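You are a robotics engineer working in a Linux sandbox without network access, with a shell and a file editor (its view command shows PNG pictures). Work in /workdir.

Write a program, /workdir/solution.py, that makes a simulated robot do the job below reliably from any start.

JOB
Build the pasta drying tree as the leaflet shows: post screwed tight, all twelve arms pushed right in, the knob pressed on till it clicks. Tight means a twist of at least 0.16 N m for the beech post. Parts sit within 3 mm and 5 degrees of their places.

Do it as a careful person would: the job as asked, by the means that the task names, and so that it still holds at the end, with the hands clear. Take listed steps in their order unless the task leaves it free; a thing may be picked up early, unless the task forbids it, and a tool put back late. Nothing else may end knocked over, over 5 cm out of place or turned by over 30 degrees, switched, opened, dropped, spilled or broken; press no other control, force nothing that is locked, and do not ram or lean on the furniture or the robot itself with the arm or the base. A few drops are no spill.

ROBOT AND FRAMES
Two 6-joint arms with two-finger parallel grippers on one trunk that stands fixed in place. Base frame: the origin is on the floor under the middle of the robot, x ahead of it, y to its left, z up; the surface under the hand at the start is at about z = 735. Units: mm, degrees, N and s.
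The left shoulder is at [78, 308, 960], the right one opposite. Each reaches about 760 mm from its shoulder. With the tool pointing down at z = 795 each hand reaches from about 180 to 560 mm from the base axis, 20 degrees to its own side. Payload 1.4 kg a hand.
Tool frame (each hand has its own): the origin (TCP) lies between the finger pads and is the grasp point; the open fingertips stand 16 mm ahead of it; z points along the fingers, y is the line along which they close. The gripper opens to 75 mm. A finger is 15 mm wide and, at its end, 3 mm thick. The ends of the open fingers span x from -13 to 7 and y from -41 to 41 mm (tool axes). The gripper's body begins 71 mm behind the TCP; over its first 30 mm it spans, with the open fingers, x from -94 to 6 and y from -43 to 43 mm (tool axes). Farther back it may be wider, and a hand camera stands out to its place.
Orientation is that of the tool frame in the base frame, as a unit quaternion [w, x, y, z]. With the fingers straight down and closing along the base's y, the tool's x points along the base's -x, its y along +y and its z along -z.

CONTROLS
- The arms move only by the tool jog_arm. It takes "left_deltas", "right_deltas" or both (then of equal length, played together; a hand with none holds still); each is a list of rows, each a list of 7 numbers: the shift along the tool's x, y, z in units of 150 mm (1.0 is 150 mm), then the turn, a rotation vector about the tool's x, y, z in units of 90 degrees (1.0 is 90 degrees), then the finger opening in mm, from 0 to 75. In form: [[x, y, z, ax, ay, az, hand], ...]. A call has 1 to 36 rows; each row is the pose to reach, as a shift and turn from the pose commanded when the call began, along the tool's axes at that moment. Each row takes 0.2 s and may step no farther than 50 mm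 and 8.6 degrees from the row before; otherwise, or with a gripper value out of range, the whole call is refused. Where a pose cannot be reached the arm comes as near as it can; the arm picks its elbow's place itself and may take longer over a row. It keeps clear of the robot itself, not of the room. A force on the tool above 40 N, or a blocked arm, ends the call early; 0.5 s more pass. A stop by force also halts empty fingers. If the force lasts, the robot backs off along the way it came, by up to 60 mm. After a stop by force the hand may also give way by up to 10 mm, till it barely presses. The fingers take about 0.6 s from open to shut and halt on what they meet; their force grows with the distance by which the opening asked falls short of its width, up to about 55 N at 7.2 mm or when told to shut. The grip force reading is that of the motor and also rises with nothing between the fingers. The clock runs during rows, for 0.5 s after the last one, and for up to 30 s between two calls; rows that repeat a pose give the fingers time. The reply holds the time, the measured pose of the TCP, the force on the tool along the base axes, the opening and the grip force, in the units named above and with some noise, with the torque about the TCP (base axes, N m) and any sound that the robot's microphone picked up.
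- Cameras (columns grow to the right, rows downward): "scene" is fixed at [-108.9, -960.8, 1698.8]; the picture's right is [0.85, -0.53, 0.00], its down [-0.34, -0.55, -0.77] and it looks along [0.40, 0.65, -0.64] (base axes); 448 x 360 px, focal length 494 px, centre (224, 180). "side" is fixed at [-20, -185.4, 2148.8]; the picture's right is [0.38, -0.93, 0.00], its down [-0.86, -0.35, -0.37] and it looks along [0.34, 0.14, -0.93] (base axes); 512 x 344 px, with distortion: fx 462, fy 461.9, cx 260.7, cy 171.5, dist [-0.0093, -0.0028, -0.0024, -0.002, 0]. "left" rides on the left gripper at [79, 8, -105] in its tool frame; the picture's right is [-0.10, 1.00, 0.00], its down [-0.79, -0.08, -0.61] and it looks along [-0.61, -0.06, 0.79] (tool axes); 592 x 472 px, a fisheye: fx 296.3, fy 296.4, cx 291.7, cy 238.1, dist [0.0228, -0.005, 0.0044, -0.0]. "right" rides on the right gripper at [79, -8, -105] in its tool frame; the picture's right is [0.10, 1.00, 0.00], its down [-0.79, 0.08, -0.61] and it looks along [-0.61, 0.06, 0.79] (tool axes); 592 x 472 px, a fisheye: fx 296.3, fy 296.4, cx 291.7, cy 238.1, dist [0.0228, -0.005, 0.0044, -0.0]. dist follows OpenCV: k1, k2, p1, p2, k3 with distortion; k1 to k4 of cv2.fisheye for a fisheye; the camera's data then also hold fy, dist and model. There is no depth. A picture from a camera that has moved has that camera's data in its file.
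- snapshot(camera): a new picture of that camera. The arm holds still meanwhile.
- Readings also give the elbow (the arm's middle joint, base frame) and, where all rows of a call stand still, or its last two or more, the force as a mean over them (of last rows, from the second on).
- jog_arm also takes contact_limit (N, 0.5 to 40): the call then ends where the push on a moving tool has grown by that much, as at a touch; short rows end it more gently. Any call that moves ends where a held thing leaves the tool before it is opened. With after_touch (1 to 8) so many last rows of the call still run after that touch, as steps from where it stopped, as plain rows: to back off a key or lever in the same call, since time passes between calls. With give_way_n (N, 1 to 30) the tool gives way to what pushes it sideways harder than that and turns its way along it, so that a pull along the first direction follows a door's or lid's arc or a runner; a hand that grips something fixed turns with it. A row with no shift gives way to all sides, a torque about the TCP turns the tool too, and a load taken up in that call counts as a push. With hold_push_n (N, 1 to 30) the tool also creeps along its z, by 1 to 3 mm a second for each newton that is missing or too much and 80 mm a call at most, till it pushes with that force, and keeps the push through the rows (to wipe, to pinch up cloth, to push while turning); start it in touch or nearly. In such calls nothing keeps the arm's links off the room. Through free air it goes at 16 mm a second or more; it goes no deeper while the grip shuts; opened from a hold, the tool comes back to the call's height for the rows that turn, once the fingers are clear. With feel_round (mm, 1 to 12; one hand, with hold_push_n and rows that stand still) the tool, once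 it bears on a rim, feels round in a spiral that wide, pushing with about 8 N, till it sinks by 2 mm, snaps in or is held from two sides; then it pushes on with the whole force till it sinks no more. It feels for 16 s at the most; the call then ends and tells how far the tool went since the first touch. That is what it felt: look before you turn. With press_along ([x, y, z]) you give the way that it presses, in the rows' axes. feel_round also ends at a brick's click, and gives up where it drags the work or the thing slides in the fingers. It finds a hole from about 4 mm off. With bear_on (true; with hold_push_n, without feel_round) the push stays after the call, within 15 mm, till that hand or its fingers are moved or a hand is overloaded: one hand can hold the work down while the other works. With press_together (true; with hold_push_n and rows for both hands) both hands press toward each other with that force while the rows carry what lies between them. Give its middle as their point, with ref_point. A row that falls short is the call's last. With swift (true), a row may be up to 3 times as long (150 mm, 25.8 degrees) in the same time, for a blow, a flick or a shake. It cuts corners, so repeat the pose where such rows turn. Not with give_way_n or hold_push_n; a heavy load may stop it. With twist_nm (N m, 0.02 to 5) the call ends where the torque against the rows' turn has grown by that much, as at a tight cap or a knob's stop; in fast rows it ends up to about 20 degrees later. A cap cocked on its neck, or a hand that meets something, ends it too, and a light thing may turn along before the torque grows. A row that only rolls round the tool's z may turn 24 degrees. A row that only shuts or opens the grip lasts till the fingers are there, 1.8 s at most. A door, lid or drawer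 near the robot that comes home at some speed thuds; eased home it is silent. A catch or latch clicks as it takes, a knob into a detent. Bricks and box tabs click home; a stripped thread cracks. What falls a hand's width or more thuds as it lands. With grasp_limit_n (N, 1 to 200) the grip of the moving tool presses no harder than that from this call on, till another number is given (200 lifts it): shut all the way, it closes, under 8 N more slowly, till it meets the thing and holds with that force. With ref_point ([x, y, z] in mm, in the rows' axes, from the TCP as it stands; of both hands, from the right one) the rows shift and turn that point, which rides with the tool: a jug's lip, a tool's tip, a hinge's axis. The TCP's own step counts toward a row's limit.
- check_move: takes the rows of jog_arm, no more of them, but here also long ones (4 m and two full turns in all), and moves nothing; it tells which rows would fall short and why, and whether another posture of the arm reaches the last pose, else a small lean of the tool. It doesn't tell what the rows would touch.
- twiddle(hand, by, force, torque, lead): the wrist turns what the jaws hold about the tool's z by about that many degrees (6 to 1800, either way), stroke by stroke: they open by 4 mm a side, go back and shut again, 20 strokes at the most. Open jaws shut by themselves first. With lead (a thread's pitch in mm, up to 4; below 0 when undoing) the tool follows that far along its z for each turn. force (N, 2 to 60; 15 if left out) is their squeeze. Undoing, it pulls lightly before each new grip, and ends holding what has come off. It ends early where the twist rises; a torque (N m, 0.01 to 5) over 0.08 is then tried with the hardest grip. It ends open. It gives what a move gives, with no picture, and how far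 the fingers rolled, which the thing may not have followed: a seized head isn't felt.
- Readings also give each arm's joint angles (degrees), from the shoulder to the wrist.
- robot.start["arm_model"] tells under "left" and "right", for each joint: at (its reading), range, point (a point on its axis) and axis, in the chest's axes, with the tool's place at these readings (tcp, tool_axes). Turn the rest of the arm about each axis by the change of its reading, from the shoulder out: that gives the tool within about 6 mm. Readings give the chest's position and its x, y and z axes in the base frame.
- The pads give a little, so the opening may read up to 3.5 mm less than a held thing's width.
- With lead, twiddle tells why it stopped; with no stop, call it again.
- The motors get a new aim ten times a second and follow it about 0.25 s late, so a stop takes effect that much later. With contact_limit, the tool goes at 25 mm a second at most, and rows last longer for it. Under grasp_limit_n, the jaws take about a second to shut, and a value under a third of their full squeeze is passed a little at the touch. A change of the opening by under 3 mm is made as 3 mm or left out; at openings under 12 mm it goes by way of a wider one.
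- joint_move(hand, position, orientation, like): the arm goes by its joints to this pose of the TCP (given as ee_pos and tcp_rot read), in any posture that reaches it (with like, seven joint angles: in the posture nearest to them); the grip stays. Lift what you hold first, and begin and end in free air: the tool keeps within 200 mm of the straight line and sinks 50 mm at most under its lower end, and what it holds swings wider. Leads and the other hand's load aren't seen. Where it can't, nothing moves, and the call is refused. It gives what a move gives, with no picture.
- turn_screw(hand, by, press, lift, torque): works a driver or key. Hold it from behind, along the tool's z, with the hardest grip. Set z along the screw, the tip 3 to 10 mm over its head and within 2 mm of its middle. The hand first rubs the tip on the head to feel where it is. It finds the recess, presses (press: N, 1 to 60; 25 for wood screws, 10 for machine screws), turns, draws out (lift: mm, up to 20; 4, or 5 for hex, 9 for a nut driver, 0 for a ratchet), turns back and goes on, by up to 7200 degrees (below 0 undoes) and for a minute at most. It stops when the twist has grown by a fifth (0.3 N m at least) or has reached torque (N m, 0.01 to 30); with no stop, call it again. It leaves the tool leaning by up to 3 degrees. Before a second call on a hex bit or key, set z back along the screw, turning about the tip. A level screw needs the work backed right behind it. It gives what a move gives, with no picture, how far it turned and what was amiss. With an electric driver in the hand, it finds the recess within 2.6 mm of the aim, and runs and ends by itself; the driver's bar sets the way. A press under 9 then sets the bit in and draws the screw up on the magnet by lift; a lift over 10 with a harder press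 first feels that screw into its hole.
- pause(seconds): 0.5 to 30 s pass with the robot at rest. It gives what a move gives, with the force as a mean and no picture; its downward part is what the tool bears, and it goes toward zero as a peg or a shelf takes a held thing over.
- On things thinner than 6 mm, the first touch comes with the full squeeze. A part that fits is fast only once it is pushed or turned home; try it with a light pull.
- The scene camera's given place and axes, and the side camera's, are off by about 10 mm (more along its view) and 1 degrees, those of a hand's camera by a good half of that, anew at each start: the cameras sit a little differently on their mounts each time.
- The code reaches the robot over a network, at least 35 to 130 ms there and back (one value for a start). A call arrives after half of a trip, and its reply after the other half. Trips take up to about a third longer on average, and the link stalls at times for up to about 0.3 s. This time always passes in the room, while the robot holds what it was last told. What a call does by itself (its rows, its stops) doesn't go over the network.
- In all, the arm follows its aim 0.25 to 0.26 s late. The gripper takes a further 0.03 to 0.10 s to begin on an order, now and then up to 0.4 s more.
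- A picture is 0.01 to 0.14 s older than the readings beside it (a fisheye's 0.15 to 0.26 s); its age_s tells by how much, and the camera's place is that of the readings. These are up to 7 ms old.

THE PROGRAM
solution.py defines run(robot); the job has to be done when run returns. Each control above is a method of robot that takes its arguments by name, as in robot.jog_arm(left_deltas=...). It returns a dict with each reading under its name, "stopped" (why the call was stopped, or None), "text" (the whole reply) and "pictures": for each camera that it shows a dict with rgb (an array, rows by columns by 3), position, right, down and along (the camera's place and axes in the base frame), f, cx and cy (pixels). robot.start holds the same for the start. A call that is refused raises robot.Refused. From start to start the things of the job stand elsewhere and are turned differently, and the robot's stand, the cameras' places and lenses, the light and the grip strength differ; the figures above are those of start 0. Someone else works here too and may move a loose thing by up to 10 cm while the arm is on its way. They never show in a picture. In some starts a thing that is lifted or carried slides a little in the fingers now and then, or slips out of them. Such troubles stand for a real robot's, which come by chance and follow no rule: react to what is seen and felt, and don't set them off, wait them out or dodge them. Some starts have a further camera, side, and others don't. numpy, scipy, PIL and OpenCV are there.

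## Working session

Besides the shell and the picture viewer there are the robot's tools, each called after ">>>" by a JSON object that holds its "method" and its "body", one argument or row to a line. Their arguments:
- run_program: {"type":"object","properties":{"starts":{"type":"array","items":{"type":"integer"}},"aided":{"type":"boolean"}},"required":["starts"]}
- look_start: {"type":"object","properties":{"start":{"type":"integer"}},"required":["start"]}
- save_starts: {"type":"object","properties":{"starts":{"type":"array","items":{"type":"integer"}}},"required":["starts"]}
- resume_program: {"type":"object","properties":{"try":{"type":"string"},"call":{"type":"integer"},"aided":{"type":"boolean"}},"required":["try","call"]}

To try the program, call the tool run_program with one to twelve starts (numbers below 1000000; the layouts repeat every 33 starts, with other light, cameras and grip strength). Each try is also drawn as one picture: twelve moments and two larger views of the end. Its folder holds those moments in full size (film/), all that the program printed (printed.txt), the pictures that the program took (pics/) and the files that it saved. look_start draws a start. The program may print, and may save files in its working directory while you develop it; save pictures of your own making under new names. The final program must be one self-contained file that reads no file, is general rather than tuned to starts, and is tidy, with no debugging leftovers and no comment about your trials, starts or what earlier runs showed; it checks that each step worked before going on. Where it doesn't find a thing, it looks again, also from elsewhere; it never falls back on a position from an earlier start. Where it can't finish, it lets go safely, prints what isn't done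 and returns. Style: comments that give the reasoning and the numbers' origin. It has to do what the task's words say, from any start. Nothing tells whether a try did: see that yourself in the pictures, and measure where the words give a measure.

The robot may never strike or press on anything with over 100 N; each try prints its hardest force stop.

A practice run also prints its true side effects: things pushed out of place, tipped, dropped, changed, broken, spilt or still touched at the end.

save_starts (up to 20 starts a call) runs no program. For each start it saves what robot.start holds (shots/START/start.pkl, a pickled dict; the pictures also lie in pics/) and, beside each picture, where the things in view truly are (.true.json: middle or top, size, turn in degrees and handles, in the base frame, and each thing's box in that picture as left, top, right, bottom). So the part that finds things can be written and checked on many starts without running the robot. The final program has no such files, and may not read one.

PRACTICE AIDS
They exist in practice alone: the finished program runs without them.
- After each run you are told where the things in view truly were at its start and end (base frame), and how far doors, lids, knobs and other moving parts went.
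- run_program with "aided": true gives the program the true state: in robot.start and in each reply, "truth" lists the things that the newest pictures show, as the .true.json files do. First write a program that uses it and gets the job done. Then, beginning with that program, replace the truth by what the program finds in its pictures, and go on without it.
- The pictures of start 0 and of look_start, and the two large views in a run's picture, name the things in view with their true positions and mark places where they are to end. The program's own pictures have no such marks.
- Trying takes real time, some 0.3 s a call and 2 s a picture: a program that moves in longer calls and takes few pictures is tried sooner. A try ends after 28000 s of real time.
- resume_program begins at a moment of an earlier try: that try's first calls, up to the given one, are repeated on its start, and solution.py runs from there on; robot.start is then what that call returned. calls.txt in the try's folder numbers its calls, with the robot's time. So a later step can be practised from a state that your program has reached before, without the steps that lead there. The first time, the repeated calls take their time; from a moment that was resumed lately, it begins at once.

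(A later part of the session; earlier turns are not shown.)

View /workdir/start0/pics/000_scene.png

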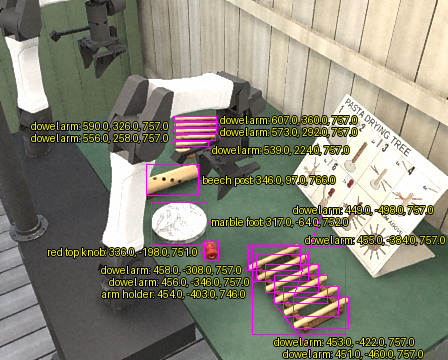

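```bash
cd /workdir; cat summ.py; python3 summ.py; ls runs/007_start1 runs/007_start1/pics; cat shots/0/pics/000_side.true.json | head -c 2500
```

```text
import json,glob,pickle,os
for s in range(33):
    if not os.path.exists(f'shots/{s}'): continue
    th={}
    for f in glob.glob(f'shots/{s}/pics/*.true.json'):
        for t in json.load(open(f))['things']:
            th[(t['name'],tuple(t['centre']))]=t
    st=pickle.load(open(f'shots/{s}/start.pkl','rb'))
    print('==',s,list(st['pictures']),'L',st['left_ee_pos'],'R',st['right_ee_pos'],st['chest position'])
    dw=[t for t in th.values() if t['name']=='dowel arm']
    for t in th.values():
        if t['name']!='dowel arm': print('   ',t['name'],t['centre'],t['size'],t['yaw'],t['tilt'],t['foot_top_z'])
    g={}
    for t in dw: g.setdefault(t['yaw'],[]).append(t['centre'])
    import numpy as np
    print('    dowels',[(y,len(c),np.mean(c,0).round().tolist()) for y,c in g.items()],dw[0]['size'])
== 0 ['scene', 'right', 'left', 'side'] L [288.4, 419.6, 1006.5] R [346.2, -190.1, 958.2] [-0.0, -0.1, 960.0]
    marble foot [317.0, -64.0, 752.0] [150.0, 150.0, 35.0] 160.0 0 [735.0, 770.0]
    beech post [346.0, 97.0, 766.0] [44.0, 44.0, 250.0] -48.0 95 [732.0, 800.0]
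    red top knob [336.0, -198.0, 751.0] [32.0, 32.0, 45.0] -110.0 88 [734.0, 768.0]
    arm holder [454.0, -403.0, 746.0] [224.0, 112.0, 22.0] -93.0 0 [735.0, 757.0]
    dowels [(-27.0, 6, [564.0, 275.0, 757.0]), (-3.0, 6, [454.0, -403.0, 757.0])] [150.0, 12.0, 12.0]
== 1 ['scene', 'right', 'left', 'side'] L [268.9, 449.7, 956.8] R [251.4, -474.4, 1020.7] [0.1, -0.1, 959.9]
    marble foot [568.0, -23.0, 752.0] [150.0, 150.0, 35.0] 178.0 0 [735.0, 770.0]
    beech post [384.0, 99.0, 768.0] [44.0, 44.0, 250.0] -45.0 85 [734.0, 801.0]
    red top knob [417.0, -95.0, 751.0] [32.0, 32.0, 45.0] 121.0 88 [734.0, 768.0]
    arm holder [550.0, 305.0, 746.0] [224.0, 112.0, 22.0] -90.0 0 [735.0, 757.0]
    dowels [(0.0, 12, [550.0, 0.0, 757.0])] [150.0, 12.0, 12.0]
== 2 ['scene', 'right', 'left', 'side'] L [295.0, 404.4, 956.8] R [294.7, -262.9, 1002.5] [-0.1, -0.0, 959.9]
    marble foot [415.0, -137.0, 752.0] [150.0, 150.0, 35.0] -5.0 0 [735.0, 770.0]
    beech post [422.0, 88.0, 757.0] [44.0, 44.0, 250.0] -170.0 90 [728.0, 786.0]
    red top knob [246.0, -135.0, 757.0] [32.0, 32.0, 45.0] -82.0 0 [735.0, 780.0]
    arm holder [413.0, -391.0, 746.0] [224.0, 112.0, 22.0] -76.0 0 [735.0, 757.0]
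    dowels [(-13.0, 5, [537.0, 256.0, 757.0]), (-14.0, 1, [512.0, 144.0, 757.0]), (14.0, 6, [413.0, -392.0, 757.0])] [150.0, 12.0, 12.0]
== 3 ['scene', 'right', 'left', 'side'] L [356.8, 167.9, 958.3] R [255.3, -95.1, 1004.9] [-0.0, -0.1, 960.1]
    marble foot [465.0, -9.0, 752.0] [150.0, 150.0, 35.0] -140.0 0 [735.0, 770.0]
    beech post [336.0, 72.0, 757.0] [44.0, 44.0, 250.0] 96.0 90 [732.0, 782.0]
    red top knob [259.0, -54.0, 751.0] [32.0, 32.0, 45.0] -123.0 88 [734.0, 768.0]
    post holder [222.0, 207.0, 746.0] [80.0, 70.0, 22.0] -98.0 0 [735.0, 757.0]
    dowels [(-24.0, 6, [518.0, 371.0, 757.0]), (-10.0, 6, [330.0, -295.0, 757.0])] [150.0, 12.0, 12.0]
== 4 ['scene', 'right', 'left', 'side'] L [259.8, 466.9, 957.5] R [261.4, -459.4, 957.4] [-0.1, -0.1, 960.1]
    marble foot [468.0, 10.0, 752.0] [150.0, 150.0, 35.0] -9.0 0 [735.0, 770.0]
    beech post [485.0, 180.0, 757.0] [44.0, 44.0, 250.0] 36.0 90 [727.0, 787.0]
    red top knob [438.0, -146.0, 751.0] [32.0, 32.0, 45.0] 141.0 88 [734.0, 768.0]
    arm holder [535.0, 342.0, 746.0] [224.0, 112.0, 22.0] -85.0 0 [735.0, 757.0]
    dowels [(5.0, 6, [536.0, 342.0, 757.0]), (-7.0, 6, [582.0, -260.0, 757.0])] [150.0, 12.0, 12.0]
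== 5 ['scene', 'right', 'left', 'side'] L [320.2, 525.9, 957.7] R [308.8, -125.8, 988.2] [-0.0, -0.0, 959.8]
    marble foot [428.0, 3.0, 752.0] [150.0, 150.0, 35.0] 0.0 0 [735.0, 770.0]
    beech post [309.0, 168.0, 872.0] [44.0, 44.0, 250.0] -103.0 0 [747.0, 997.0]
    red top knob [281.0, -80.0, 757.0] [32.0, 32.0, 45.0] -117.0 0 [735.0, 780.0]
    arm holder [357.0, -269.0, 746.0] [224.0, 112.0, 22.0] -73.0 0 [735.0, 757.0]
    dowels [(-13.0, 6, [577.0, 372.0, 757.0]), (17.0, 6, [357.0, -269.0, 757.0])] [150.0, 12.0, 12.0]
== 6 ['scene', 'right', 'left', 'side'] L [255.5, 471.8, 1019.4] R [300.2, -146.0, 997.4] [-0.1, 0.0, 959.9]
    marble foot [386.0, 37.0, 752.0] [150.0, 150.0, 35.0] 96.0 0 [735.0, 770.0]
    beech post [319.0, 168.0, 766.0] [44.0, 44.0, 250.0] 18.0 95 [734.0, 799.0]
    red top knob [320.0, -104.0, 751.0] [32.0, 32.0, 45.0] -24.0 88 [734.0, 768.0]
    arm holder [429.0, -300.0, 746.0] [224.0, 112.0, 22.0] -124.0 0 [735.0, 757.0]
    dowels [(-16.0, 6, [506.0, 382.0, 757.0]), (-34.0, 6, [429.0, -300.0, 757.0])] [150.0, 12.0, 12.0]
== 7 ['scene', 'right', 'left', 'side'] L [304.3, 140.6, 1015.0] R [356.7, -168.8, 958.6] [0.0, 0.0, 960.0]
    marble foot [479.0, 44.0, 752.0] [150.0, 150.0, 35.0] 122.0 0 [735.0, 770.0]
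    beech post [304.0, 78.0, 757.0] [44.0, 44.0, 250.0] -71.0 90 [727.0, 787.0]
    red top knob [320.0, -165.0, 751.0] [32.0, 32.0, 45.0] 153.0 88 [734.0, 768.0]
    arm holder [328.0, -338.0, 746.0] [224.0, 112.0, 22.0] -83.0 0 [735.0, 757.0]
    dowels [(4.0, 6, [439.0, 337.0, 757.0]), (7.0, 6, [328.0, -338.0, 757.0])] [150.0, 12.0, 12.0]
== 8 ['scene', 'right', 'left', 'side'] L [290.0, 164.7, 1027.5] R [261.1, -77.8, 1013.1] [-0.1, -0.1, 960.1]
    marble foot [281.0, 75.0, 752.0] [150.0, 150.0, 35.0] 84.0 0 [735.0, 770.0]
    beech post [322.0, 314.0, 757.0] [44.0, 44.0, 250.0] 40.0 90 [726.0, 788.0]
    red top knob [399.0, -69.0, 751.0] [32.0, 32.0, 45.0] 113.0 88 [734.0, 768.0]
    post holder [250.0, 283.0, 746.0] [80.0, 70.0, 22.0] -89.0 0 [735.0, 757.0]
    dowels [(1.0, 5, [408.0, 460.0, 757.0]), (2.0, 1, [425.0, 347.0, 757.0]), (16.0, 6, [369.0, -240.0, 757.0])] [150.0, 12.0, 12.0]
== 9 ['scene', 'right', 'left', 'side'] L [278.0, 437.6, 1000.0] R [344.0, -196.6, 979.2] [-0.1, -0.1, 960.1]
    marble foot [627.0, 13.0, 752.0] [150.0, 150.0, 35.0] -5.0 0 [735.0, 770.0]
    beech post [461.0, 110.0, 757.0] [44.0, 44.0, 250.0] 46.0 90 [734.0, 780.0]
    red top knob [397.0, -198.0, 751.0] [32.0, 32.0, 45.0] 49.0 88 [734.0, 768.0]
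    arm holder [467.0, -377.0, 746.0] [224.0, 112.0, 22.0] -101.0 0 [735.0, 757.0]
    dowels [(7.0, 6, [515.0, 258.0, 757.0]), (-11.0, 6, [467.0, -377.0, 757.0])] [150.0, 12.0, 12.0]
== 10 ['scene', 'right', 'left', 'side'] L [322.5, 227.1, 979.6] R [291.6, -410.6, 956.9] [-0.0, -0.0, 960.3]
    marble foot [599.0, 165.0, 752.0] [150.0, 150.0, 35.0] -52.0 0 [735.0, 770.0]
    beech post [434.0, 298.0, 757.0] [44.0, 44.0, 250.0] 6.0 90 [734.0, 780.0]
    red top knob [349.0, 34.0, 751.0] [32.0, 32.0, 45.0] -126.0 88 [734.0, 768.0]
    post holder [356.0, 313.0, 746.0] [80.0, 70.0, 22.0] -100.0 0 [735.0, 757.0]
    dowels [(-10.0, 6, [540.0, 440.0, 757.0]), (3.0, 6, [499.0, -142.0, 757.0])] [150.0, 12.0, 12.0]
== 11 ['scene', 'right', 'left', 'side'] L [348.2, 187.6, 958.3] R [314.6, -112.0, 958.7] [-0.0, 0.1, 960.1]
    marble foot [486.0, 90.0, 752.0] [150.0, 150.0, 35.0] -95.0 0 [735.0, 770.0]
    beech post [249.0, 94.0, 766.0] [44.0, 44.0, 250.0] -54.0 85 [734.0, 798.0]
    red top knob [273.0, -101.0, 751.0] [32.0, 32.0, 45.0] -137.0 88 [734.0, 768.0]
    post holder [237.0, 162.0, 746.0] [80.0, 70.0, 22.0] -100.0 0 [735.0, 757.0]
    dowels [(-6.0, 6, [276.0, 369.0, 757.0]), (-15.0, 6, [390.0, -295.0, 757.0])] [150.0, 12.0, 12.0]
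== 12 ['scene', 'right', 'left', 'side'] L [262.6, 463.1, 957.8] R [258.8, -463.5, 957.1] [0.1, 0.2, 960.0]
    marble foot [563.0, -10.0, 752.0] [150.0, 150.0, 35.0] -20.0 0 [735.0, 770.0]
    beech post [495.0, 147.0, 763.0] [44.0, 44.0, 250.0] -56.0 87 [733.0, 792.0]
    red top knob [363.0, -36.0, 751.0] [32.0, 32.0, 45.0] 12.0 88 [734.0, 768.0]
    arm holder [446.0, -239.0, 746.0] [224.0, 112.0, 22.0] -92.0 0 [735.0, 757.0]
    dowels [(-6.0, 6, [538.0, 312.0, 757.0]), (-2.0, 6, [446.0, -239.0, 757.0])] [150.0, 12.0, 12.0]
== 13 ['scene', 'right', 'left', 'side'] L [290.3, 413.0, 956.5] R [358.2, -249.4, 958.4] [-0.1, 0.1, 960.1]
    marble foot [565.0, -69.0, 752.0] [150.0, 150.0, 35.0] -115.0 0 [735.0, 770.0]
    beech post [432.0, 59.0, 757.0] [44.0, 44.0, 250.0] 3.0 90 [727.0, 788.0]
    red top knob [335.0, -172.0, 751.0] [32.0, 32.0, 45.0] 152.0 88 [734.0, 768.0]
    arm holder [393.0, -384.0, 746.0] [224.0, 112.0, 22.0] -52.0 0 [735.0, 757.0]
    dowels [(-15.0, 5, [541.0, 185.0, 757.0]), (-14.0, 1, [526.0, 118.0, 757.0]), (38.0, 6, [393.0, -384.0, 757.0])] [150.0, 12.0, 12.0]
== 14 ['scene', 'right', 'left', 'side'] L [286.6, 170.5, 1006.7] R [324.6, -77.4, 958.3] [0.1, -0.3, 960.1]
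    marble foot [498.0, 97.0, 752.0] [150.0, 150.0, 35.0] -5.0 0 [735.0, 770.0]
    beech post [297.0, 180.0, 757.0] [44.0, 44.0, 250.0] -165.0 90 [735.0, 779.0]
    red top knob [211.0, -65.0, 751.0] [32.0, 32.0, 45.0] -44.0 88 [734.0, 768.0]
    post holder [234.0, 168.0, 746.0] [80.0, 70.0, 22.0] -92.0 0 [735.0, 757.0]
    dowels [(-2.0, 6, [400.0, 316.0, 757.0]), (-16.0, 6, [281.0, -237.0, 757.0])] [150.0, 12.0, 12.0]
== 15 ['scene', 'right', 'left', 'side'] L [261.8, 462.5, 957.0] R [261.7, -463.4, 990.9] [0.0, -0.2, 959.7]
    marble foot [562.0, 49.0, 752.0] [150.0, 150.0, 35.0] 132.0 0 [735.0, 770.0]
    beech post [411.0, 91.0, 769.0] [44.0, 44.0, 250.0] 121.0 90 [744.0, 794.0]
    red top knob [556.0, -155.0, 751.0] [32.0, 32.0, 45.0] -142.0 88 [734.0, 768.0]
    arm holder [469.0, -329.0, 746.0] [224.0, 112.0, 22.0] -122.0 0 [735.0, 757.0]
    dowels [(5.0, 6, [519.0, 345.0, 757.0]), (-32.0, 6, [469.0, -329.0, 757.0])] [150.0, 12.0, 12.0]
== 16 ['scene', 'right', 'left', 'side'] L [300.6, 396.3, 989.0] R [310.4, -301.9, 1030.1] [0.0, 0.0, 959.8]
    marble foot [476.0, -109.0, 752.0] [150.0, 150.0, 35.0] 7.0 0 [735.0, 770.0]
    beech post [337.0, 103.0, 767.0] [44.0, 44.0, 250.0] -5.0 85 [733.0, 801.0]
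    red top knob [465.0, -245.0, 751.0] [32.0, 32.0, 45.0] 109.0 88 [734.0, 768.0]
    arm holder [382.0, -438.0, 746.0] [224.0, 112.0, 22.0] -100.0 0 [735.0, 757.0]
    dowels [(-23.0, 6, [492.0, 206.0, 757.0]), (-10.0, 6, [382.0, -438.0, 757.0])] [150.0, 12.0, 12.0]
== 17 ['scene', 'right', 'left', 'side'] L [310.3, 541.7, 959.8] R [321.7, -93.8, 958.4] [-0.2, 0.1, 960.1]
    marble foot [527.0, 117.0, 752.0] [150.0, 150.0, 35.0] 2.0 0 [735.0, 770.0]
    beech post [351.0, 216.0, 872.0] [44.0, 44.0, 250.0] -109.0 0 [747.0, 997.0]
    red top knob [437.0, -91.0, 751.0] [32.0, 32.0, 45.0] 116.0 88 [734.0, 768.0]
    arm holder [497.0, -285.0, 746.0] [224.0, 112.0, 22.0] -57.0 0 [735.0, 757.0]
    dowels [(26.0, 6, [564.0, 359.0, 757.0]), (33.0, 6, [498.0, -285.0, 757.0])] [150.0, 12.0, 12.0]
== 18 ['scene', 'right', 'left', 'side'] L [288.3, 416.7, 957.2] R [277.6, -574.6, 959.1] [-0.1, 0.0, 960.1]
    marble foot [535.0, -108.0, 752.0] [150.0, 150.0, 35.0] -167.0 0 [735.0, 770.0]
    beech post [385.0, 66.0, 872.0] [44.0, 44.0, 250.0] -86.0 0 [747.0, 997.0]
    red top knob [320.0, -114.0, 751.0] [32.0, 32.0, 45.0] 173.0 88 [734.0, 768.0]
    arm holder [399.0, 266.0, 746.0] [224.0, 112.0, 22.0] -91.0 0 [735.0, 757.0]
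    dowels [(-1.0, 6, [398.0, 266.0, 757.0]), (-24.0, 6, [470.0, -372.0, 757.0])] [150.0, 12.0, 12.0]
== 19 ['scene', 'right', 'left', 'side'] L [238.2, 491.4, 957.8] R [269.4, -49.3, 1001.4] [0.0, 0.1, 960.0]
    marble foot [514.0, 117.0, 752.0] [150.0, 150.0, 35.0] 98.0 0 [735.0, 770.0]
    beech post [459.0, 262.0, 757.0] [44.0, 44.0, 250.0] 64.0 90 [726.0, 788.0]
    red top knob [421.0, -56.0, 751.0] [32.0, 32.0, 45.0] 18.0 88 [734.0, 768.0]
    arm holder [499.0, 409.0, 746.0] [224.0, 112.0, 22.0] -81.0 0 [735.0, 757.0]
    dowels [(9.0, 6, [499.0, 409.0, 757.0]), (21.0, 6, [360.0, -264.0, 757.0])] [150.0, 12.0, 12.0]
== 20 ['scene', 'right', 'left', 'side'] L [355.7, 174.2, 958.2] R [258.3, -91.4, 1007.3] [-0.0, -0.1, 960.1]
    marble foot [330.0, 113.0, 752.0] [150.0, 150.0, 35.0] -102.0 0 [735.0, 770.0]
    beech post [391.0, 229.0, 757.0] [44.0, 44.0, 250.0] -75.0 90 [732.0, 782.0]
    red top knob [334.0, -88.0, 751.0] [32.0, 32.0, 45.0] -166.0 88 [734.0, 768.0]
    post holder [322.0, 285.0, 746.0] [80.0, 70.0, 22.0] -103.0 0 [735.0, 757.0]
    dowels [(-14.0, 6, [517.0, 391.0, 757.0]), (35.0, 6, [406.0, -272.0, 757.0])] [150.0, 12.0, 12.0]
== 21 ['scene', 'right', 'left', 'side'] L [254.5, 472.3, 1021.0] R [309.5, -126.5, 958.7] [0.1, -0.0, 959.9]
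    marble foot [513.0, 29.0, 752.0] [150.0, 150.0, 35.0] -143.0 0 [735.0, 770.0]
    beech post [306.0, 121.0, 767.0] [44.0, 44.0, 250.0] -25.0 85 [732.0, 803.0]
    red top knob [300.0, -205.0, 751.0] [32.0, 32.0, 45.0] 41.0 88 [734.0, 768.0]
    arm holder [442.0, -218.0, 746.0] [224.0, 112.0, 22.0] -69.0 0 [735.0, 757.0]
    dowels [(37.0, 6, [503.0, 320.0, 757.0]), (21.0, 6, [442.0, -218.0, 757.0])] [150.0, 12.0, 12.0]
== 22 ['scene', 'right', 'left', 'side'] L [288.4, 416.9, 956.7] R [355.0, -269.2, 958.3] [0.1, -0.1, 960.1]
    marble foot [476.0, -67.0, 752.0] [150.0, 150.0, 35.0] 82.0 0 [735.0, 770.0]
    beech post [280.0, -74.0, 768.0] [44.0, 44.0, 250.0] -163.0 85 [731.0, 804.0]
    red top knob [439.0, -210.0, 751.0] [32.0, 32.0, 45.0] -110.0 88 [734.0, 768.0]
    arm holder [450.0, -379.0, 746.0] [224.0, 112.0, 22.0] -81.0 0 [735.0, 757.0]
    dowels [(16.0, 6, [511.0, 216.0, 757.0]), (9.0, 6, [450.0, -379.0, 757.0])] [150.0, 12.0, 12.0]
== 23 ['scene', 'right', 'left', 'side'] L [290.5, 413.7, 990.6] R [337.4, -205.7, 958.3] [0.1, -0.1, 960.0]
    marble foot [475.0, -70.0, 752.0] [150.0, 150.0, 35.0] 134.0 0 [735.0, 770.0]
    beech post [345.0, 41.0, 757.0] [44.0, 44.0, 250.0] 19.0 90 [727.0, 787.0]
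    red top knob [316.0, -140.0, 751.0] [32.0, 32.0, 45.0] 31.0 88 [734.0, 768.0]
    arm holder [394.0, -328.0, 746.0] [224.0, 112.0, 22.0] -90.0 0 [735.0, 757.0]
    dowels [(-2.0, 6, [434.0, 182.0, 757.0]), (0.0, 6, [394.0, -328.0, 757.0])] [150.0, 12.0, 12.0]
== 24 ['scene', 'right', 'left', 'side'] L [259.8, 463.4, 956.2] R [311.9, -116.6, 958.8] [-0.1, -0.0, 960.1]
    marble foot [530.0, 16.0, 752.0] [150.0, 150.0, 35.0] -176.0 0 [735.0, 770.0]
    beech post [339.0, 36.0, 757.0] [44.0, 44.0, 250.0] 106.0 90 [730.0, 784.0]
    red top knob [334.0, -127.0, 751.0] [32.0, 32.0, 45.0] 28.0 88 [734.0, 768.0]
    arm holder [473.0, -304.0, 746.0] [224.0, 112.0, 22.0] -87.0 0 [735.0, 757.0]
    dowels [(27.0, 6, [570.0, 364.0, 757.0]), (3.0, 6, [473.0, -304.0, 757.0])] [150.0, 12.0, 12.0]
== 25 ['scene', 'right', 'left', 'side'] L [284.0, 430.3, 958.0] R [346.4, -188.8, 958.5] [-0.1, -0.0, 960.0]
    marble foot [501.0, -62.0, 752.0] [150.0, 150.0, 35.0] 162.0 0 [735.0, 770.0]
    beech post [294.0, 78.0, 768.0] [44.0, 44.0, 250.0] -25.0 95 [731.0, 804.0]
    red top knob [310.0, -104.0, 751.0] [32.0, 32.0, 45.0] -156.0 88 [734.0, 768.0]
    arm holder [501.0, -331.0, 746.0] [224.0, 112.0, 22.0] -51.0 0 [735.0, 757.0]
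    dowels [(-10.0, 6, [562.0, 210.0, 757.0]), (39.0, 6, [501.0, -330.0, 757.0])] [150.0, 12.0, 12.0]
== 26 ['scene', 'right', 'left', 'side'] L [304.0, 140.8, 958.2] R [352.0, -178.6, 958.6] [-0.1, 0.0, 960.1]
    marble foot [472.0, -29.0, 752.0] [150.0, 150.0, 35.0] 86.0 0 [735.0, 770.0]
    beech post [419.0, 165.0, 764.0] [44.0, 44.0, 250.0] -7.0 86 [734.0, 794.0]
    red top knob [246.0, -66.0, 751.0] [32.0, 32.0, 45.0] -159.0 88 [734.0, 768.0]
    post holder [311.0, 143.0, 746.0] [80.0, 70.0, 22.0] -69.0 0 [735.0, 757.0]
    dowels [(2.0, 6, [284.0, 308.0, 757.0]), (-37.0, 6, [450.0, -287.0, 757.0])] [150.0, 12.0, 12.0]
== 27 ['scene', 'right', 'left', 'side'] L [309.4, 125.9, 958.5] R [318.3, -100.2, 958.6] [0.1, -0.1, 959.8]
    marble foot [557.0, 35.0, 752.0] [150.0, 150.0, 35.0] 94.0 0 [735.0, 770.0]
    beech post [397.0, 156.0, 757.0] [44.0, 44.0, 250.0] 39.0 90 [730.0, 784.0]
    red top knob [227.0, -100.0, 751.0] [32.0, 32.0, 45.0] -61.0 88 [734.0, 768.0]
    post holder [346.0, 90.0, 746.0] [80.0, 70.0, 22.0] -73.0 0 [735.0, 757.0]
    dowels [(17.0, 6, [454.0, 286.0, 757.0]), (-13.0, 6, [448.0, -252.0, 757.0])] [150.0, 12.0, 12.0]
== 28 ['scene', 'right', 'left', 'side'] L [272.8, 28.3, 958.2] R [303.1, -253.1, 958.3] [0.1, -0.2, 960.3]
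    marble foot [496.0, -86.0, 752.0] [150.0, 150.0, 35.0] 77.0 0 [735.0, 770.0]
    beech post [349.0, -67.0, 757.0] [44.0, 44.0, 250.0] -57.0 90 [728.0, 786.0]
    red top knob [326.0, -194.0, 751.0] [32.0, 32.0, 45.0] 3.0 88 [734.0, 768.0]
    post holder [277.0, 19.0, 746.0] [80.0, 70.0, 22.0] -87.0 0 [735.0, 757.0]
    dowels [(-26.0, 6, [366.0, 234.0, 757.0]), (16.0, 6, [367.0, -377.0, 757.0])] [150.0, 12.0, 12.0]
== 29 ['scene', 'right', 'left', 'side'] L [288.5, 422.2, 956.8] R [286.5, -171.2, 1023.6] [-0.1, 0.0, 960.2]
    marble foot [558.0, -99.0, 752.0] [150.0, 150.0, 35.0] -110.0 0 [735.0, 770.0]
    beech post [518.0, 119.0, 763.0] [44.0, 44.0, 250.0] 79.0 93 [731.0, 795.0]
    red top knob [389.0, -184.0, 751.0] [32.0, 32.0, 45.0] 109.0 88 [734.0, 768.0]
    arm holder [527.0, 264.0, 746.0] [224.0, 112.0, 22.0] -83.0 0 [735.0, 757.0]
    dowels [(7.0, 6, [527.0, 264.0, 757.0]), (-30.0, 6, [443.0, -390.0, 757.0])] [150.0, 12.0, 12.0]
== 30 ['scene', 'right', 'left', 'side'] L [234.1, 490.1, 1022.9] R [284.6, -433.0, 978.9] [-0.0, -0.0, 960.0]
    marble foot [324.0, 87.0, 752.0] [150.0, 150.0, 35.0] -13.0 0 [735.0, 770.0]
    beech post [421.0, 303.0, 768.0] [44.0, 44.0, 250.0] -64.0 85 [734.0, 801.0]
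    red top knob [501.0, -39.0, 751.0] [32.0, 32.0, 45.0] 69.0 88 [734.0, 768.0]
    arm holder [440.0, -227.0, 746.0] [224.0, 112.0, 22.0] -99.0 0 [735.0, 757.0]
    dowels [(-17.0, 6, [576.0, 414.0, 757.0]), (-9.0, 6, [440.0, -227.0, 757.0])] [150.0, 12.0, 12.0]
== 31 ['scene', 'right', 'left', 'side'] L [319.4, 97.7, 958.4] R [346.5, -189.1, 958.2] [0.0, -0.0, 960.0]
    marble foot [338.0, -18.0, 752.0] [150.0, 150.0, 35.0] -105.0 0 [735.0, 770.0]
    beech post [421.0, 158.0, 763.0] [44.0, 44.0, 250.0] 4.0 87 [734.0, 793.0]
    red top knob [333.0, -154.0, 757.0] [32.0, 32.0, 45.0] -114.0 0 [735.0, 780.0]
    post holder [292.0, 147.0, 746.0] [80.0, 70.0, 22.0] -81.0 0 [735.0, 757.0]
    dowels [(9.0, 6, [425.0, 326.0, 757.0]), (13.0, 6, [400.0, -332.0, 757.0])] [150.0, 12.0, 12.0]
== 32 ['scene', 'right', 'left', 'side'] L [257.0, 461.8, 1003.9] R [352.1, -178.3, 958.4] [0.1, 0.1, 959.9]
    marble foot [563.0, 14.0, 752.0] [150.0, 150.0, 35.0] 14.0 0 [735.0, 770.0]
    beech post [483.0, 215.0, 760.0] [44.0, 44.0, 250.0] 70.0 92 [726.0, 795.0]
    red top knob [413.0, 40.0, 751.0] [32.0, 32.0, 45.0] 163.0 88 [734.0, 768.0]
    arm holder [464.0, -280.0, 746.0] [224.0, 112.0, 22.0] -116.0 0 [735.0, 757.0]
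    dowels [(5.0, 6, [508.0, 358.0, 757.0]), (-26.0, 6, [464.0, -280.0, 757.0])] [150.0, 12.0, 12.0]
runs/007_start1:
calls.jsonl
calls.txt
dbg.txt
film
film.png
pics
printed.txt
replies.txt
solution.py

runs/007_start1/pics:
000_left.json
000_left.png
000_right.json
000_right.png
000_scene.json
000_scene.png
000_side.json
000_side.png
002_left.json
002_left.png
003_right.json
003_right.png
006_left.json
006_left.png
007_right.json
007_right.png
009_left.json
009_left.png
010_right.json
010_right.png
013_left.json
013_left.png
014_right.json
014_right.png
{"time_s": 0.0, "things": [{"name": "marble foot", "centre": [317.0, -64.0, 752.0], "size": [150.0, 150.0, 35.0], "yaw": 160.0, "tilt": 0, "foot_top_z": [735.0, 770.0], "box": [238, 212, 287, 260]}, {"name": "dowel arm", "centre": [607.0, 360.0, 757.0], "size": [150.0, 12.0, 12.0], "yaw": -27.0, "tilt": 0, "foot_top_z": [751.0, 763.0], "box": [161, 97, 198, 125]}, {"name": "dowel arm", "centre": [590.0, 326.0, 757.0], "size": [150.0, 12.0, 12.0], "yaw": -27.0, "tilt": 0, "foot_top_z": [751.0, 763.0], "box": [168, 104, 205, 132]}, {"name": "dowel arm", "centre": [573.0, 292.0, 757.0], "size": [150.0, 12.0, 12.0], "yaw": -27.0, "tilt": 0, "foot_top_z": [751.0, 763.0], "box": [175, 112, 212, 140]}, {"name": "dowel arm", "centre": [556.0, 258.0, 757.0], "size": [150.0, 12.0, 12.0], "yaw": -27.0, "tilt": 0, "foot_top_z": [751.0, 763.0], "box": [181, 119, 219, 148]}, {"name": "dowel arm", "centre": [539.0, 224.0, 757.0], "size": [150.0, 12.0, 12.0], "yaw": -27.0, "tilt": 0, "foot_top_z": [751.0, 763.0], "box": [189, 126, 226, 156]}, {"name": "dowel arm", "centre": [522.0, 190.0, 757.0], "size": [150.0, 12.0, 12.0], "yaw": -27.0, "tilt": 0, "foot_top_z": [751.0, 763.0], "box": [196, 135, 233, 164]}, {"name": "dowel arm", "centre":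 [458.0, -308.0, 757.0], "size": [150.0, 12.0, 12.0], "yaw": -3.0, "tilt": 0, "foot_top_z": [751.0, 763.0], "box": [347, 201, 363, 238]}, {"name": "dowel arm", "centre": [456.0, -346.0, 757.0], "size": [150.0, 12.0, 12.0], "yaw": -3.0, "tilt": 0, "foot_top_z": [751.0, 763.0], "box": [354, 206, 374, 250]}, {"name": "dowel arm", "centre": [455.0, -384.0, 757.0], "size": [150.0, 12.0, 12.0], "yaw": -3.0, "tilt": 0, "foot_top_z": [751.0, 763.0], "box": [366, 211, 385, 255]}, {"name": "dowel arm", "centre": [453.0, -422.0, 757.0], "size": [150.0, 12.0, 12.0], "yaw": -3.0, "tilt": 0, "foot_top_z": [751.0, 763.0], "box": [378, 215, 397, 260]}, {"name": "dowel arm", "centre": [451.0, -460.0, 757.0], "size": [150.0, 12.0, 12.0], "yaw": -3.0, "tilt": 0, "foot_top_z": [751.0, 763.0], "box": [389, 220, 409, 266]}, {"name": "dowel arm", "centre": [449.0, -498.0, 757.0], "size": [150.0, 12.0, 12.0], "yaw": -3.0, "tilt": 0, "foot_top_z": [751.0, 763.0], "box": [401, 225, 420, 271]}, {"name": "beech post", "centre": [346.0, 97.0, 766.0], "size": [44.0, 44.0, 250.0], "yaw": -48.0, "tilt": 95, "foot_top_z": [732.0, 800.0], "box": [196, 171, 238, 245]}, {"name": "red top knob", "centre": [336.0, -198.0, 751.0], "size": [32.0, 32.0, 45.0], "yaw": -110.0, "t
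```

```bash
cd /workdir; ls runs/004*; ls runs/004_start17/pics | grep png | tr '\n' ' '; ls v | tr '\n' ' '; python3 mont.py v/m.png 4 0.6 runs/004_start17/pics/0*[lr][ei][fg]*.png
```

```text
runs/004_start0:
calls.txt
film
film.png
pics
printed.txt
solution.py

runs/004_start17:
calls.txt
film
film.png
pics
printed.txt
solution.py
000_left.png 000_right.png 000_scene.png 000_side.png 003_right.png 006_right.png 010_right.png 013_left.png 017_left.png 018_right.png a.png b.png c.png f_002_left.png f_003_right.png f_005_left.png f_007_right.png f_009_left.png f_010_right.png f_013_left.png f_014_right.png f_016_left.png f_017_right.png f_019_left.png f_020_right.png f_022_left.png f_023_right.png f_026_left.png f_027_right.png f_029_left.png f_030_right.png f_033_left.png f_034_right.png f_036_left.png f_037_right.png f_040_left.png f_041_right.png f_043_left.png f_044_right.png f_046_left.png f_047_right.png f_049_left.png f_050_right.png f_053_left.png f_054_right.png f_056_left.png f_057_right.png f_060_left.png f_061_right.png f_063_left.png f_064_right.png f_066_left.png f_067_right.png side0.png side1.png side2.png 
```

View /workdir/v/m.png

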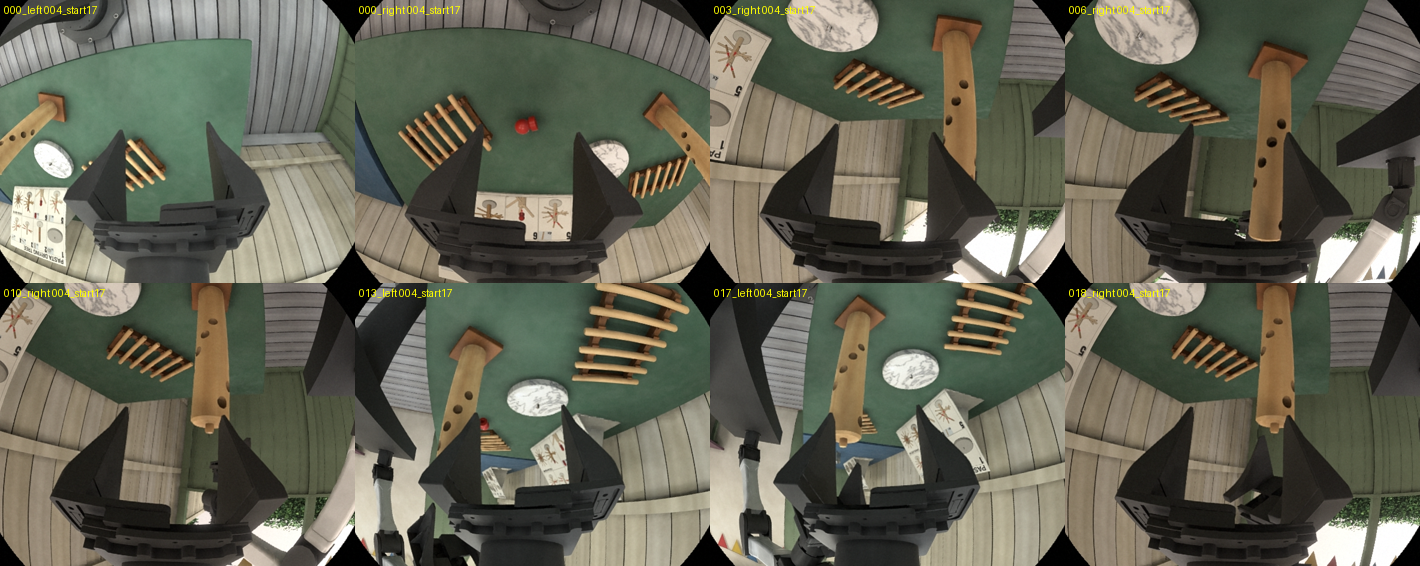

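```bash
cd /workdir; python3 - <<'E'
from geo import *
im,c=load('runs/007_start1/pics/002_left')
im2,c2=load('runs/007_start9/pics/003_right')
f=lambda a:(255*(a[170:430,60:540]/255.)**0.55).astype(np.uint8)
Image.fromarray(cv2.resize(np.vstack([f(im),f(im2)]),None,fx=2.4,fy=2.4,interpolation=cv2.INTER_CUBIC)).save('v/a.png')
E
ls runs/006*/pics | tr '\n' ' '
```

```text
000_left.json 000_left.png 000_right.json 000_right.png 000_scene.json 000_scene.png 000_side.json 000_side.png 004_right.json 004_right.png 005_left.json 005_left.png 008_right.json 008_right.png 009_left.json 009_left.png 012_right.json 012_right.png 015_right.json 015_right.png 
```

View /workdir/v/a.png

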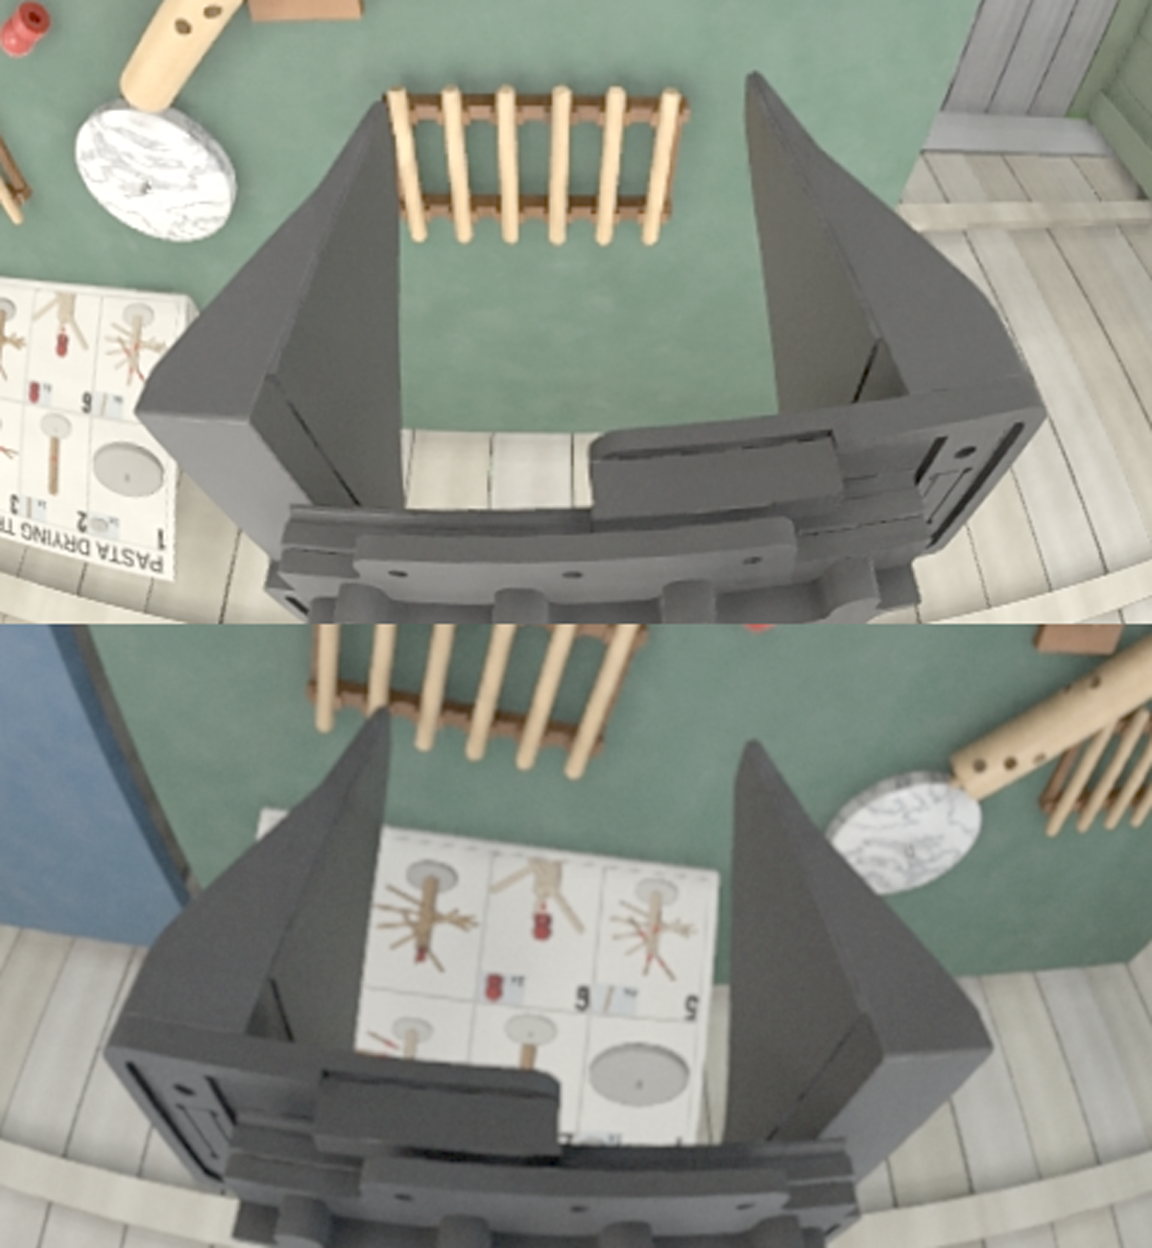

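View /workdir/v/side0.png

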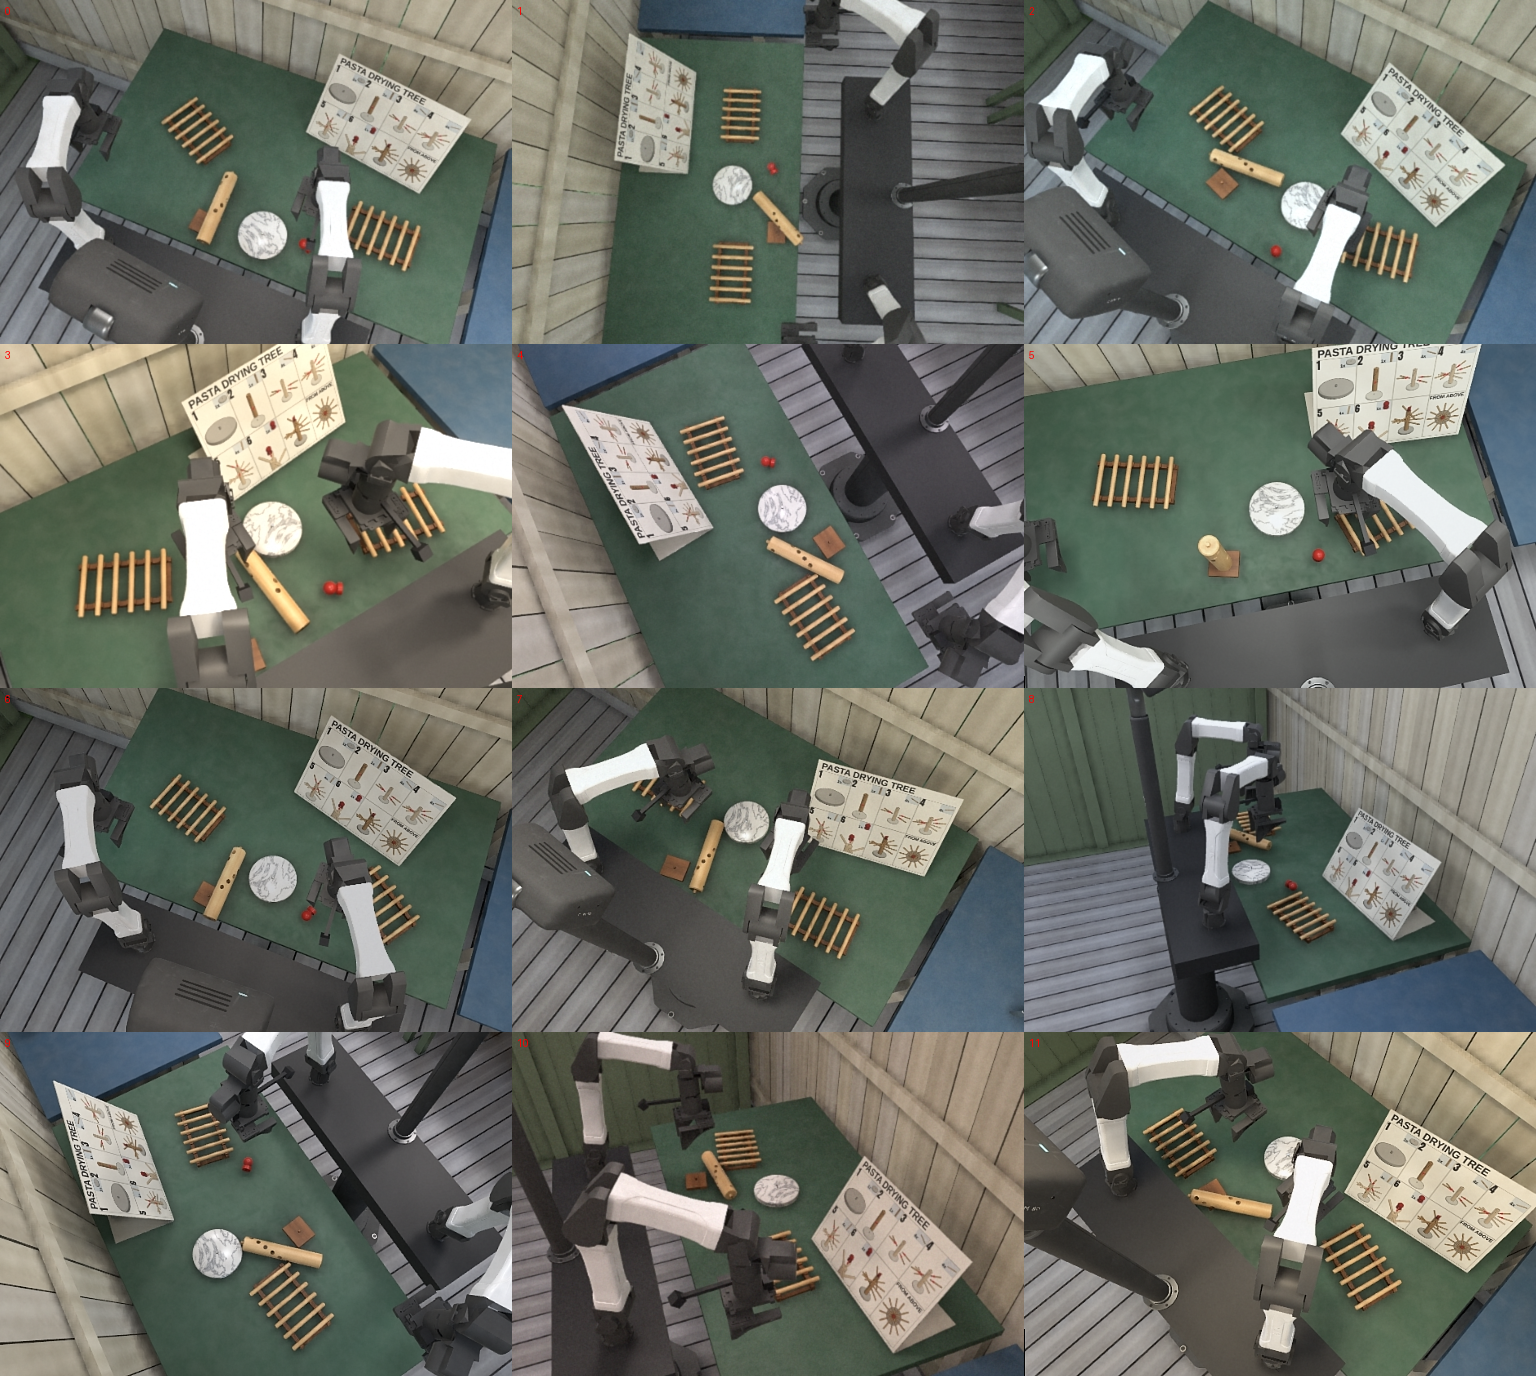

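```bash
cd /workdir; python3 - <<'E'
import pickle,numpy as np,json,glob
from kin import *
np.set_printoptions(precision=3,suppress=True,linewidth=200)
for s in (0,7):
    st=pickle.load(open(f'shots/{s}/start.pkl','rb'))
    for h in ('left','right'):
        k=Kin(st['arm_model'][h],st['chest position'])
        p,R,P,A=k.fk([0,0,90,90,90,0],True); print(s,h,p,R.ravel()); print(P.round(1).tolist()); print(A.round(3).tolist())
        w=st[h+'_tcp_rot']; Rt=Rot.from_quat(w[1:]+w[:1]).as_matrix(); c=st['pictures'][h]
        print(' mount',Rt.T@(c['position']-np.array(st[h+'_ee_pos'])),Rt.T@c['right'],Rt.T@c['along'],c['f'],c['cx'],c['cy'],c['rgb'].shape)
print(st['pictures']['left']['position'],st['pictures']['left']['along'], list(st.keys()))
print(set(pickle.load(open(f'shots/{s}/start.pkl','rb'))['pictures']['left']['rgb'].shape for s in range(33)))
E
head -c 900 runs/007_start1/calls.jsonl | tail -c 300; echo; sed -n 2p runs/007_start1/calls.jsonl | tail -c 900; cat runs/007_start1/calls.txt | cut -c1-150; cat runs/007_start1/pics/002_left.json | tr -d ' \n'
```

```text
0 left [ 281.058  299.904 1043.71 ] [-1.  0.  0.  0.  1.  0. -0.  0. -1.]
[[60.0, 299.9, 919.1], [80.0, 299.8, 960.0], [80.0, 299.8, 1224.0], [325.0, 299.9, 1284.0], [364.5, 299.9, 1210.0], [325.0, 299.9, 1174.7]]
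[[0.0, 0.0, -1.0], [0.0, 1.0, 0.0], [0.0, 1.0, 0.0], [0.0, 1.0, -0.0], [1.0, -0.0, -0.0], [-0.0, -0.0, 1.0]]
 mount [  78.368    7.813 -105.286] [-0.098  0.995 -0.001] [-0.609 -0.059  0.791] 296.3 291.7 238.1 (472, 592, 3)
0 right [ 281.05  -300.093 1043.72 ] [-1. -0.  0. -0.  1. -0. -0. -0. -1.]
[[60.0, -300.1, 919.1], [80.0, -300.1, 960.0], [80.0, -300.1, 1224.0], [324.9, -300.1, 1284.0], [364.5, -300.1, 1210.1], [325.0, -300.1, 1174.7]]
[[0.0, 0.0, 1.0], [-0.0, 1.0, 0.0], [-0.0, 1.0, 0.0], [-0.0, 1.0, 0.0], [-1.0, -0.0, -0.0], [0.0, -0.0, -1.0]]
 mount [  78.929   -8.761 -104.013] [ 0.097  0.995 -0.   ] [-0.608  0.06   0.791] 296.3 291.7 238.1 (472, 592, 3)
7 left [ 280.958  300.049 1043.685] [-1.  0.  0.  0.  1.  0. -0.  0. -1.]
[[60.0, 300.0, 919.1], [80.1, 300.0, 960.0], [80.0, 300.0, 1224.0], [325.0, 300.0, 1284.0], [364.5, 300.0, 1210.0], [325.0, 300.0, 1174.7]]
[[0.0, 0.0, -1.0], [0.0, 1.0, 0.0], [0.0, 1.0, 0.0], [0.0, 1.0, -0.0], [1.0, -0.0, 0.0], [-0.0, -0.0, 1.0]]
 mount [  78.501    7.495 -105.158] [-0.097  0.995  0.001] [-0.61 -0.06  0.79] 296.3 291.7 238.1 (472, 592, 3)
7 right [ 281.034 -299.962 1043.724] [-1.  0.  0.  0.  1.  0. -0.  0. -1.]
[[60.0, -300.0, 919.1], [80.0, -300.0, 960.0], [80.0, -300.0, 1223.9], [325.0, -299.9, 1284.0], [364.5, -300.0, 1210.0], [325.0, -300.0, 1174.7]]
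[[0.0, 0.0, 1.0], [0.0, 1.0, 0.0], [0.0, 1.0, -0.0], [0.0, 1.0, 0.0], [-1.0, 0.0, -0.0], [0.0, 0.0, -1.0]]
 mount [  79.247   -8.708 -104.195] [ 0.097  0.995 -0.   ] [-0.609  0.059  0.791] 296.3 291.7 238.1 (472, 592, 3)
[ 225.2  148.2 1119.7] [ 0.615 -0.061 -0.786] ['stopped', 'text', 'time_s', 'left_ee_pos', 'left_tcp_rot', 'left_force', 'left_wrist_torque', 'left_gripper_width', 'left_grasp_force', 'left_joint angles', 'left_elbow', 'right_ee_pos', 'right_tcp_rot', 'right_force', 'right_wrist_torque', 'right_gripper_width', 'right_grasp_force', 'right_joint angles', 'right_elbow', 'chest position', 'chest axes', 'pictures', 'arm_model']
{(472, 592, 3)}
1, "right_joint angles": [-36.4, 5.0, 0.0, 90.1, 84.7, 90.4, -35.9], "right_elbow": [95.0, -325.9, 1222.9], "chest position": [0.1, -0.1, 959.9], "chest axes": [[1.0, 0.0, 0.0], [0.0, 1.0, 0.0], [0.0, 0.0, 1.0]], "arm_model": {"left": {"at": [-30.41, 5.24, 0.0, 104.45, 70.56, 90.46, -30.13], "range"
s": [283.7, 320.3, 1050.8], "left_tcp_rot": [0.06, -0.041, 0.997, 0.002], "left_force": [0.5, -0.2, -1.4], "left_wrist_torque": [0.02, -0.02, -0.02], "left_gripper_width": 74.9, "left_grasp_force": 0.0, "left_joint angles": [-5.2, -4.9, 0.0, 92.1, 85.8, 89.8, -0.5], "left_elbow": [58.0, 299.9, 1223.1], "right_ee_pos": [283.9, -320.3, 1052.0], "right_tcp_rot": [0.061, 0.041, 0.997, -0.002], "right_force": [-0.5, 0.4, -1.8], "right_wrist_torque": [-0.01, -0.02, 0.02], "right_gripper_width": 74.9, "right_grasp_force": 0.1, "right_joint angles": [-5.2, -4.9, 0.0, 91.9, 86.0, 89.8, -0.5], "right_elbow": [58.1, -300.0, 1223.0], "left joints allow a turn about the tool's z of": [120.0, -120.0], "right joints allow a turn about the tool's z of": [120.0, -120.0], "chest position": [0.1, -0.1, 959.9], "chest axes": [[1.0, 0.0, 0.0], [0.0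, 1.0, 0.0], [0.0, 0.0, 1.0]], "pictures": {}}, "real": 6.9}
1 2.6 s jog_arm
2 2.6 s snapshot
3 2.7 s snapshot
4 6.9 s jog_arm
5 7.0 s snapshot
6 7.0 s snapshot
7 11.0 s jog_arm
8 11.1 s snapshot
9 11.2 s snapshot
10 15.5 s jog_arm
11 15.6 s snapshot
12 15.7 s snapshot
{"position":[192.4,321.5,1146.0],"right":[0.0173,0.9998,0.009],"down":[0.7113,-0.0186,0.7027],"along":[0.7027,-0.0058,-0.7115],"f":296.3,"cx":291.7,"cy":238.1,"fy":296.4,"dist":[0.0228,-0.005,0.0044,-0.0],"model":"fisheye","age_s":0.221}
```

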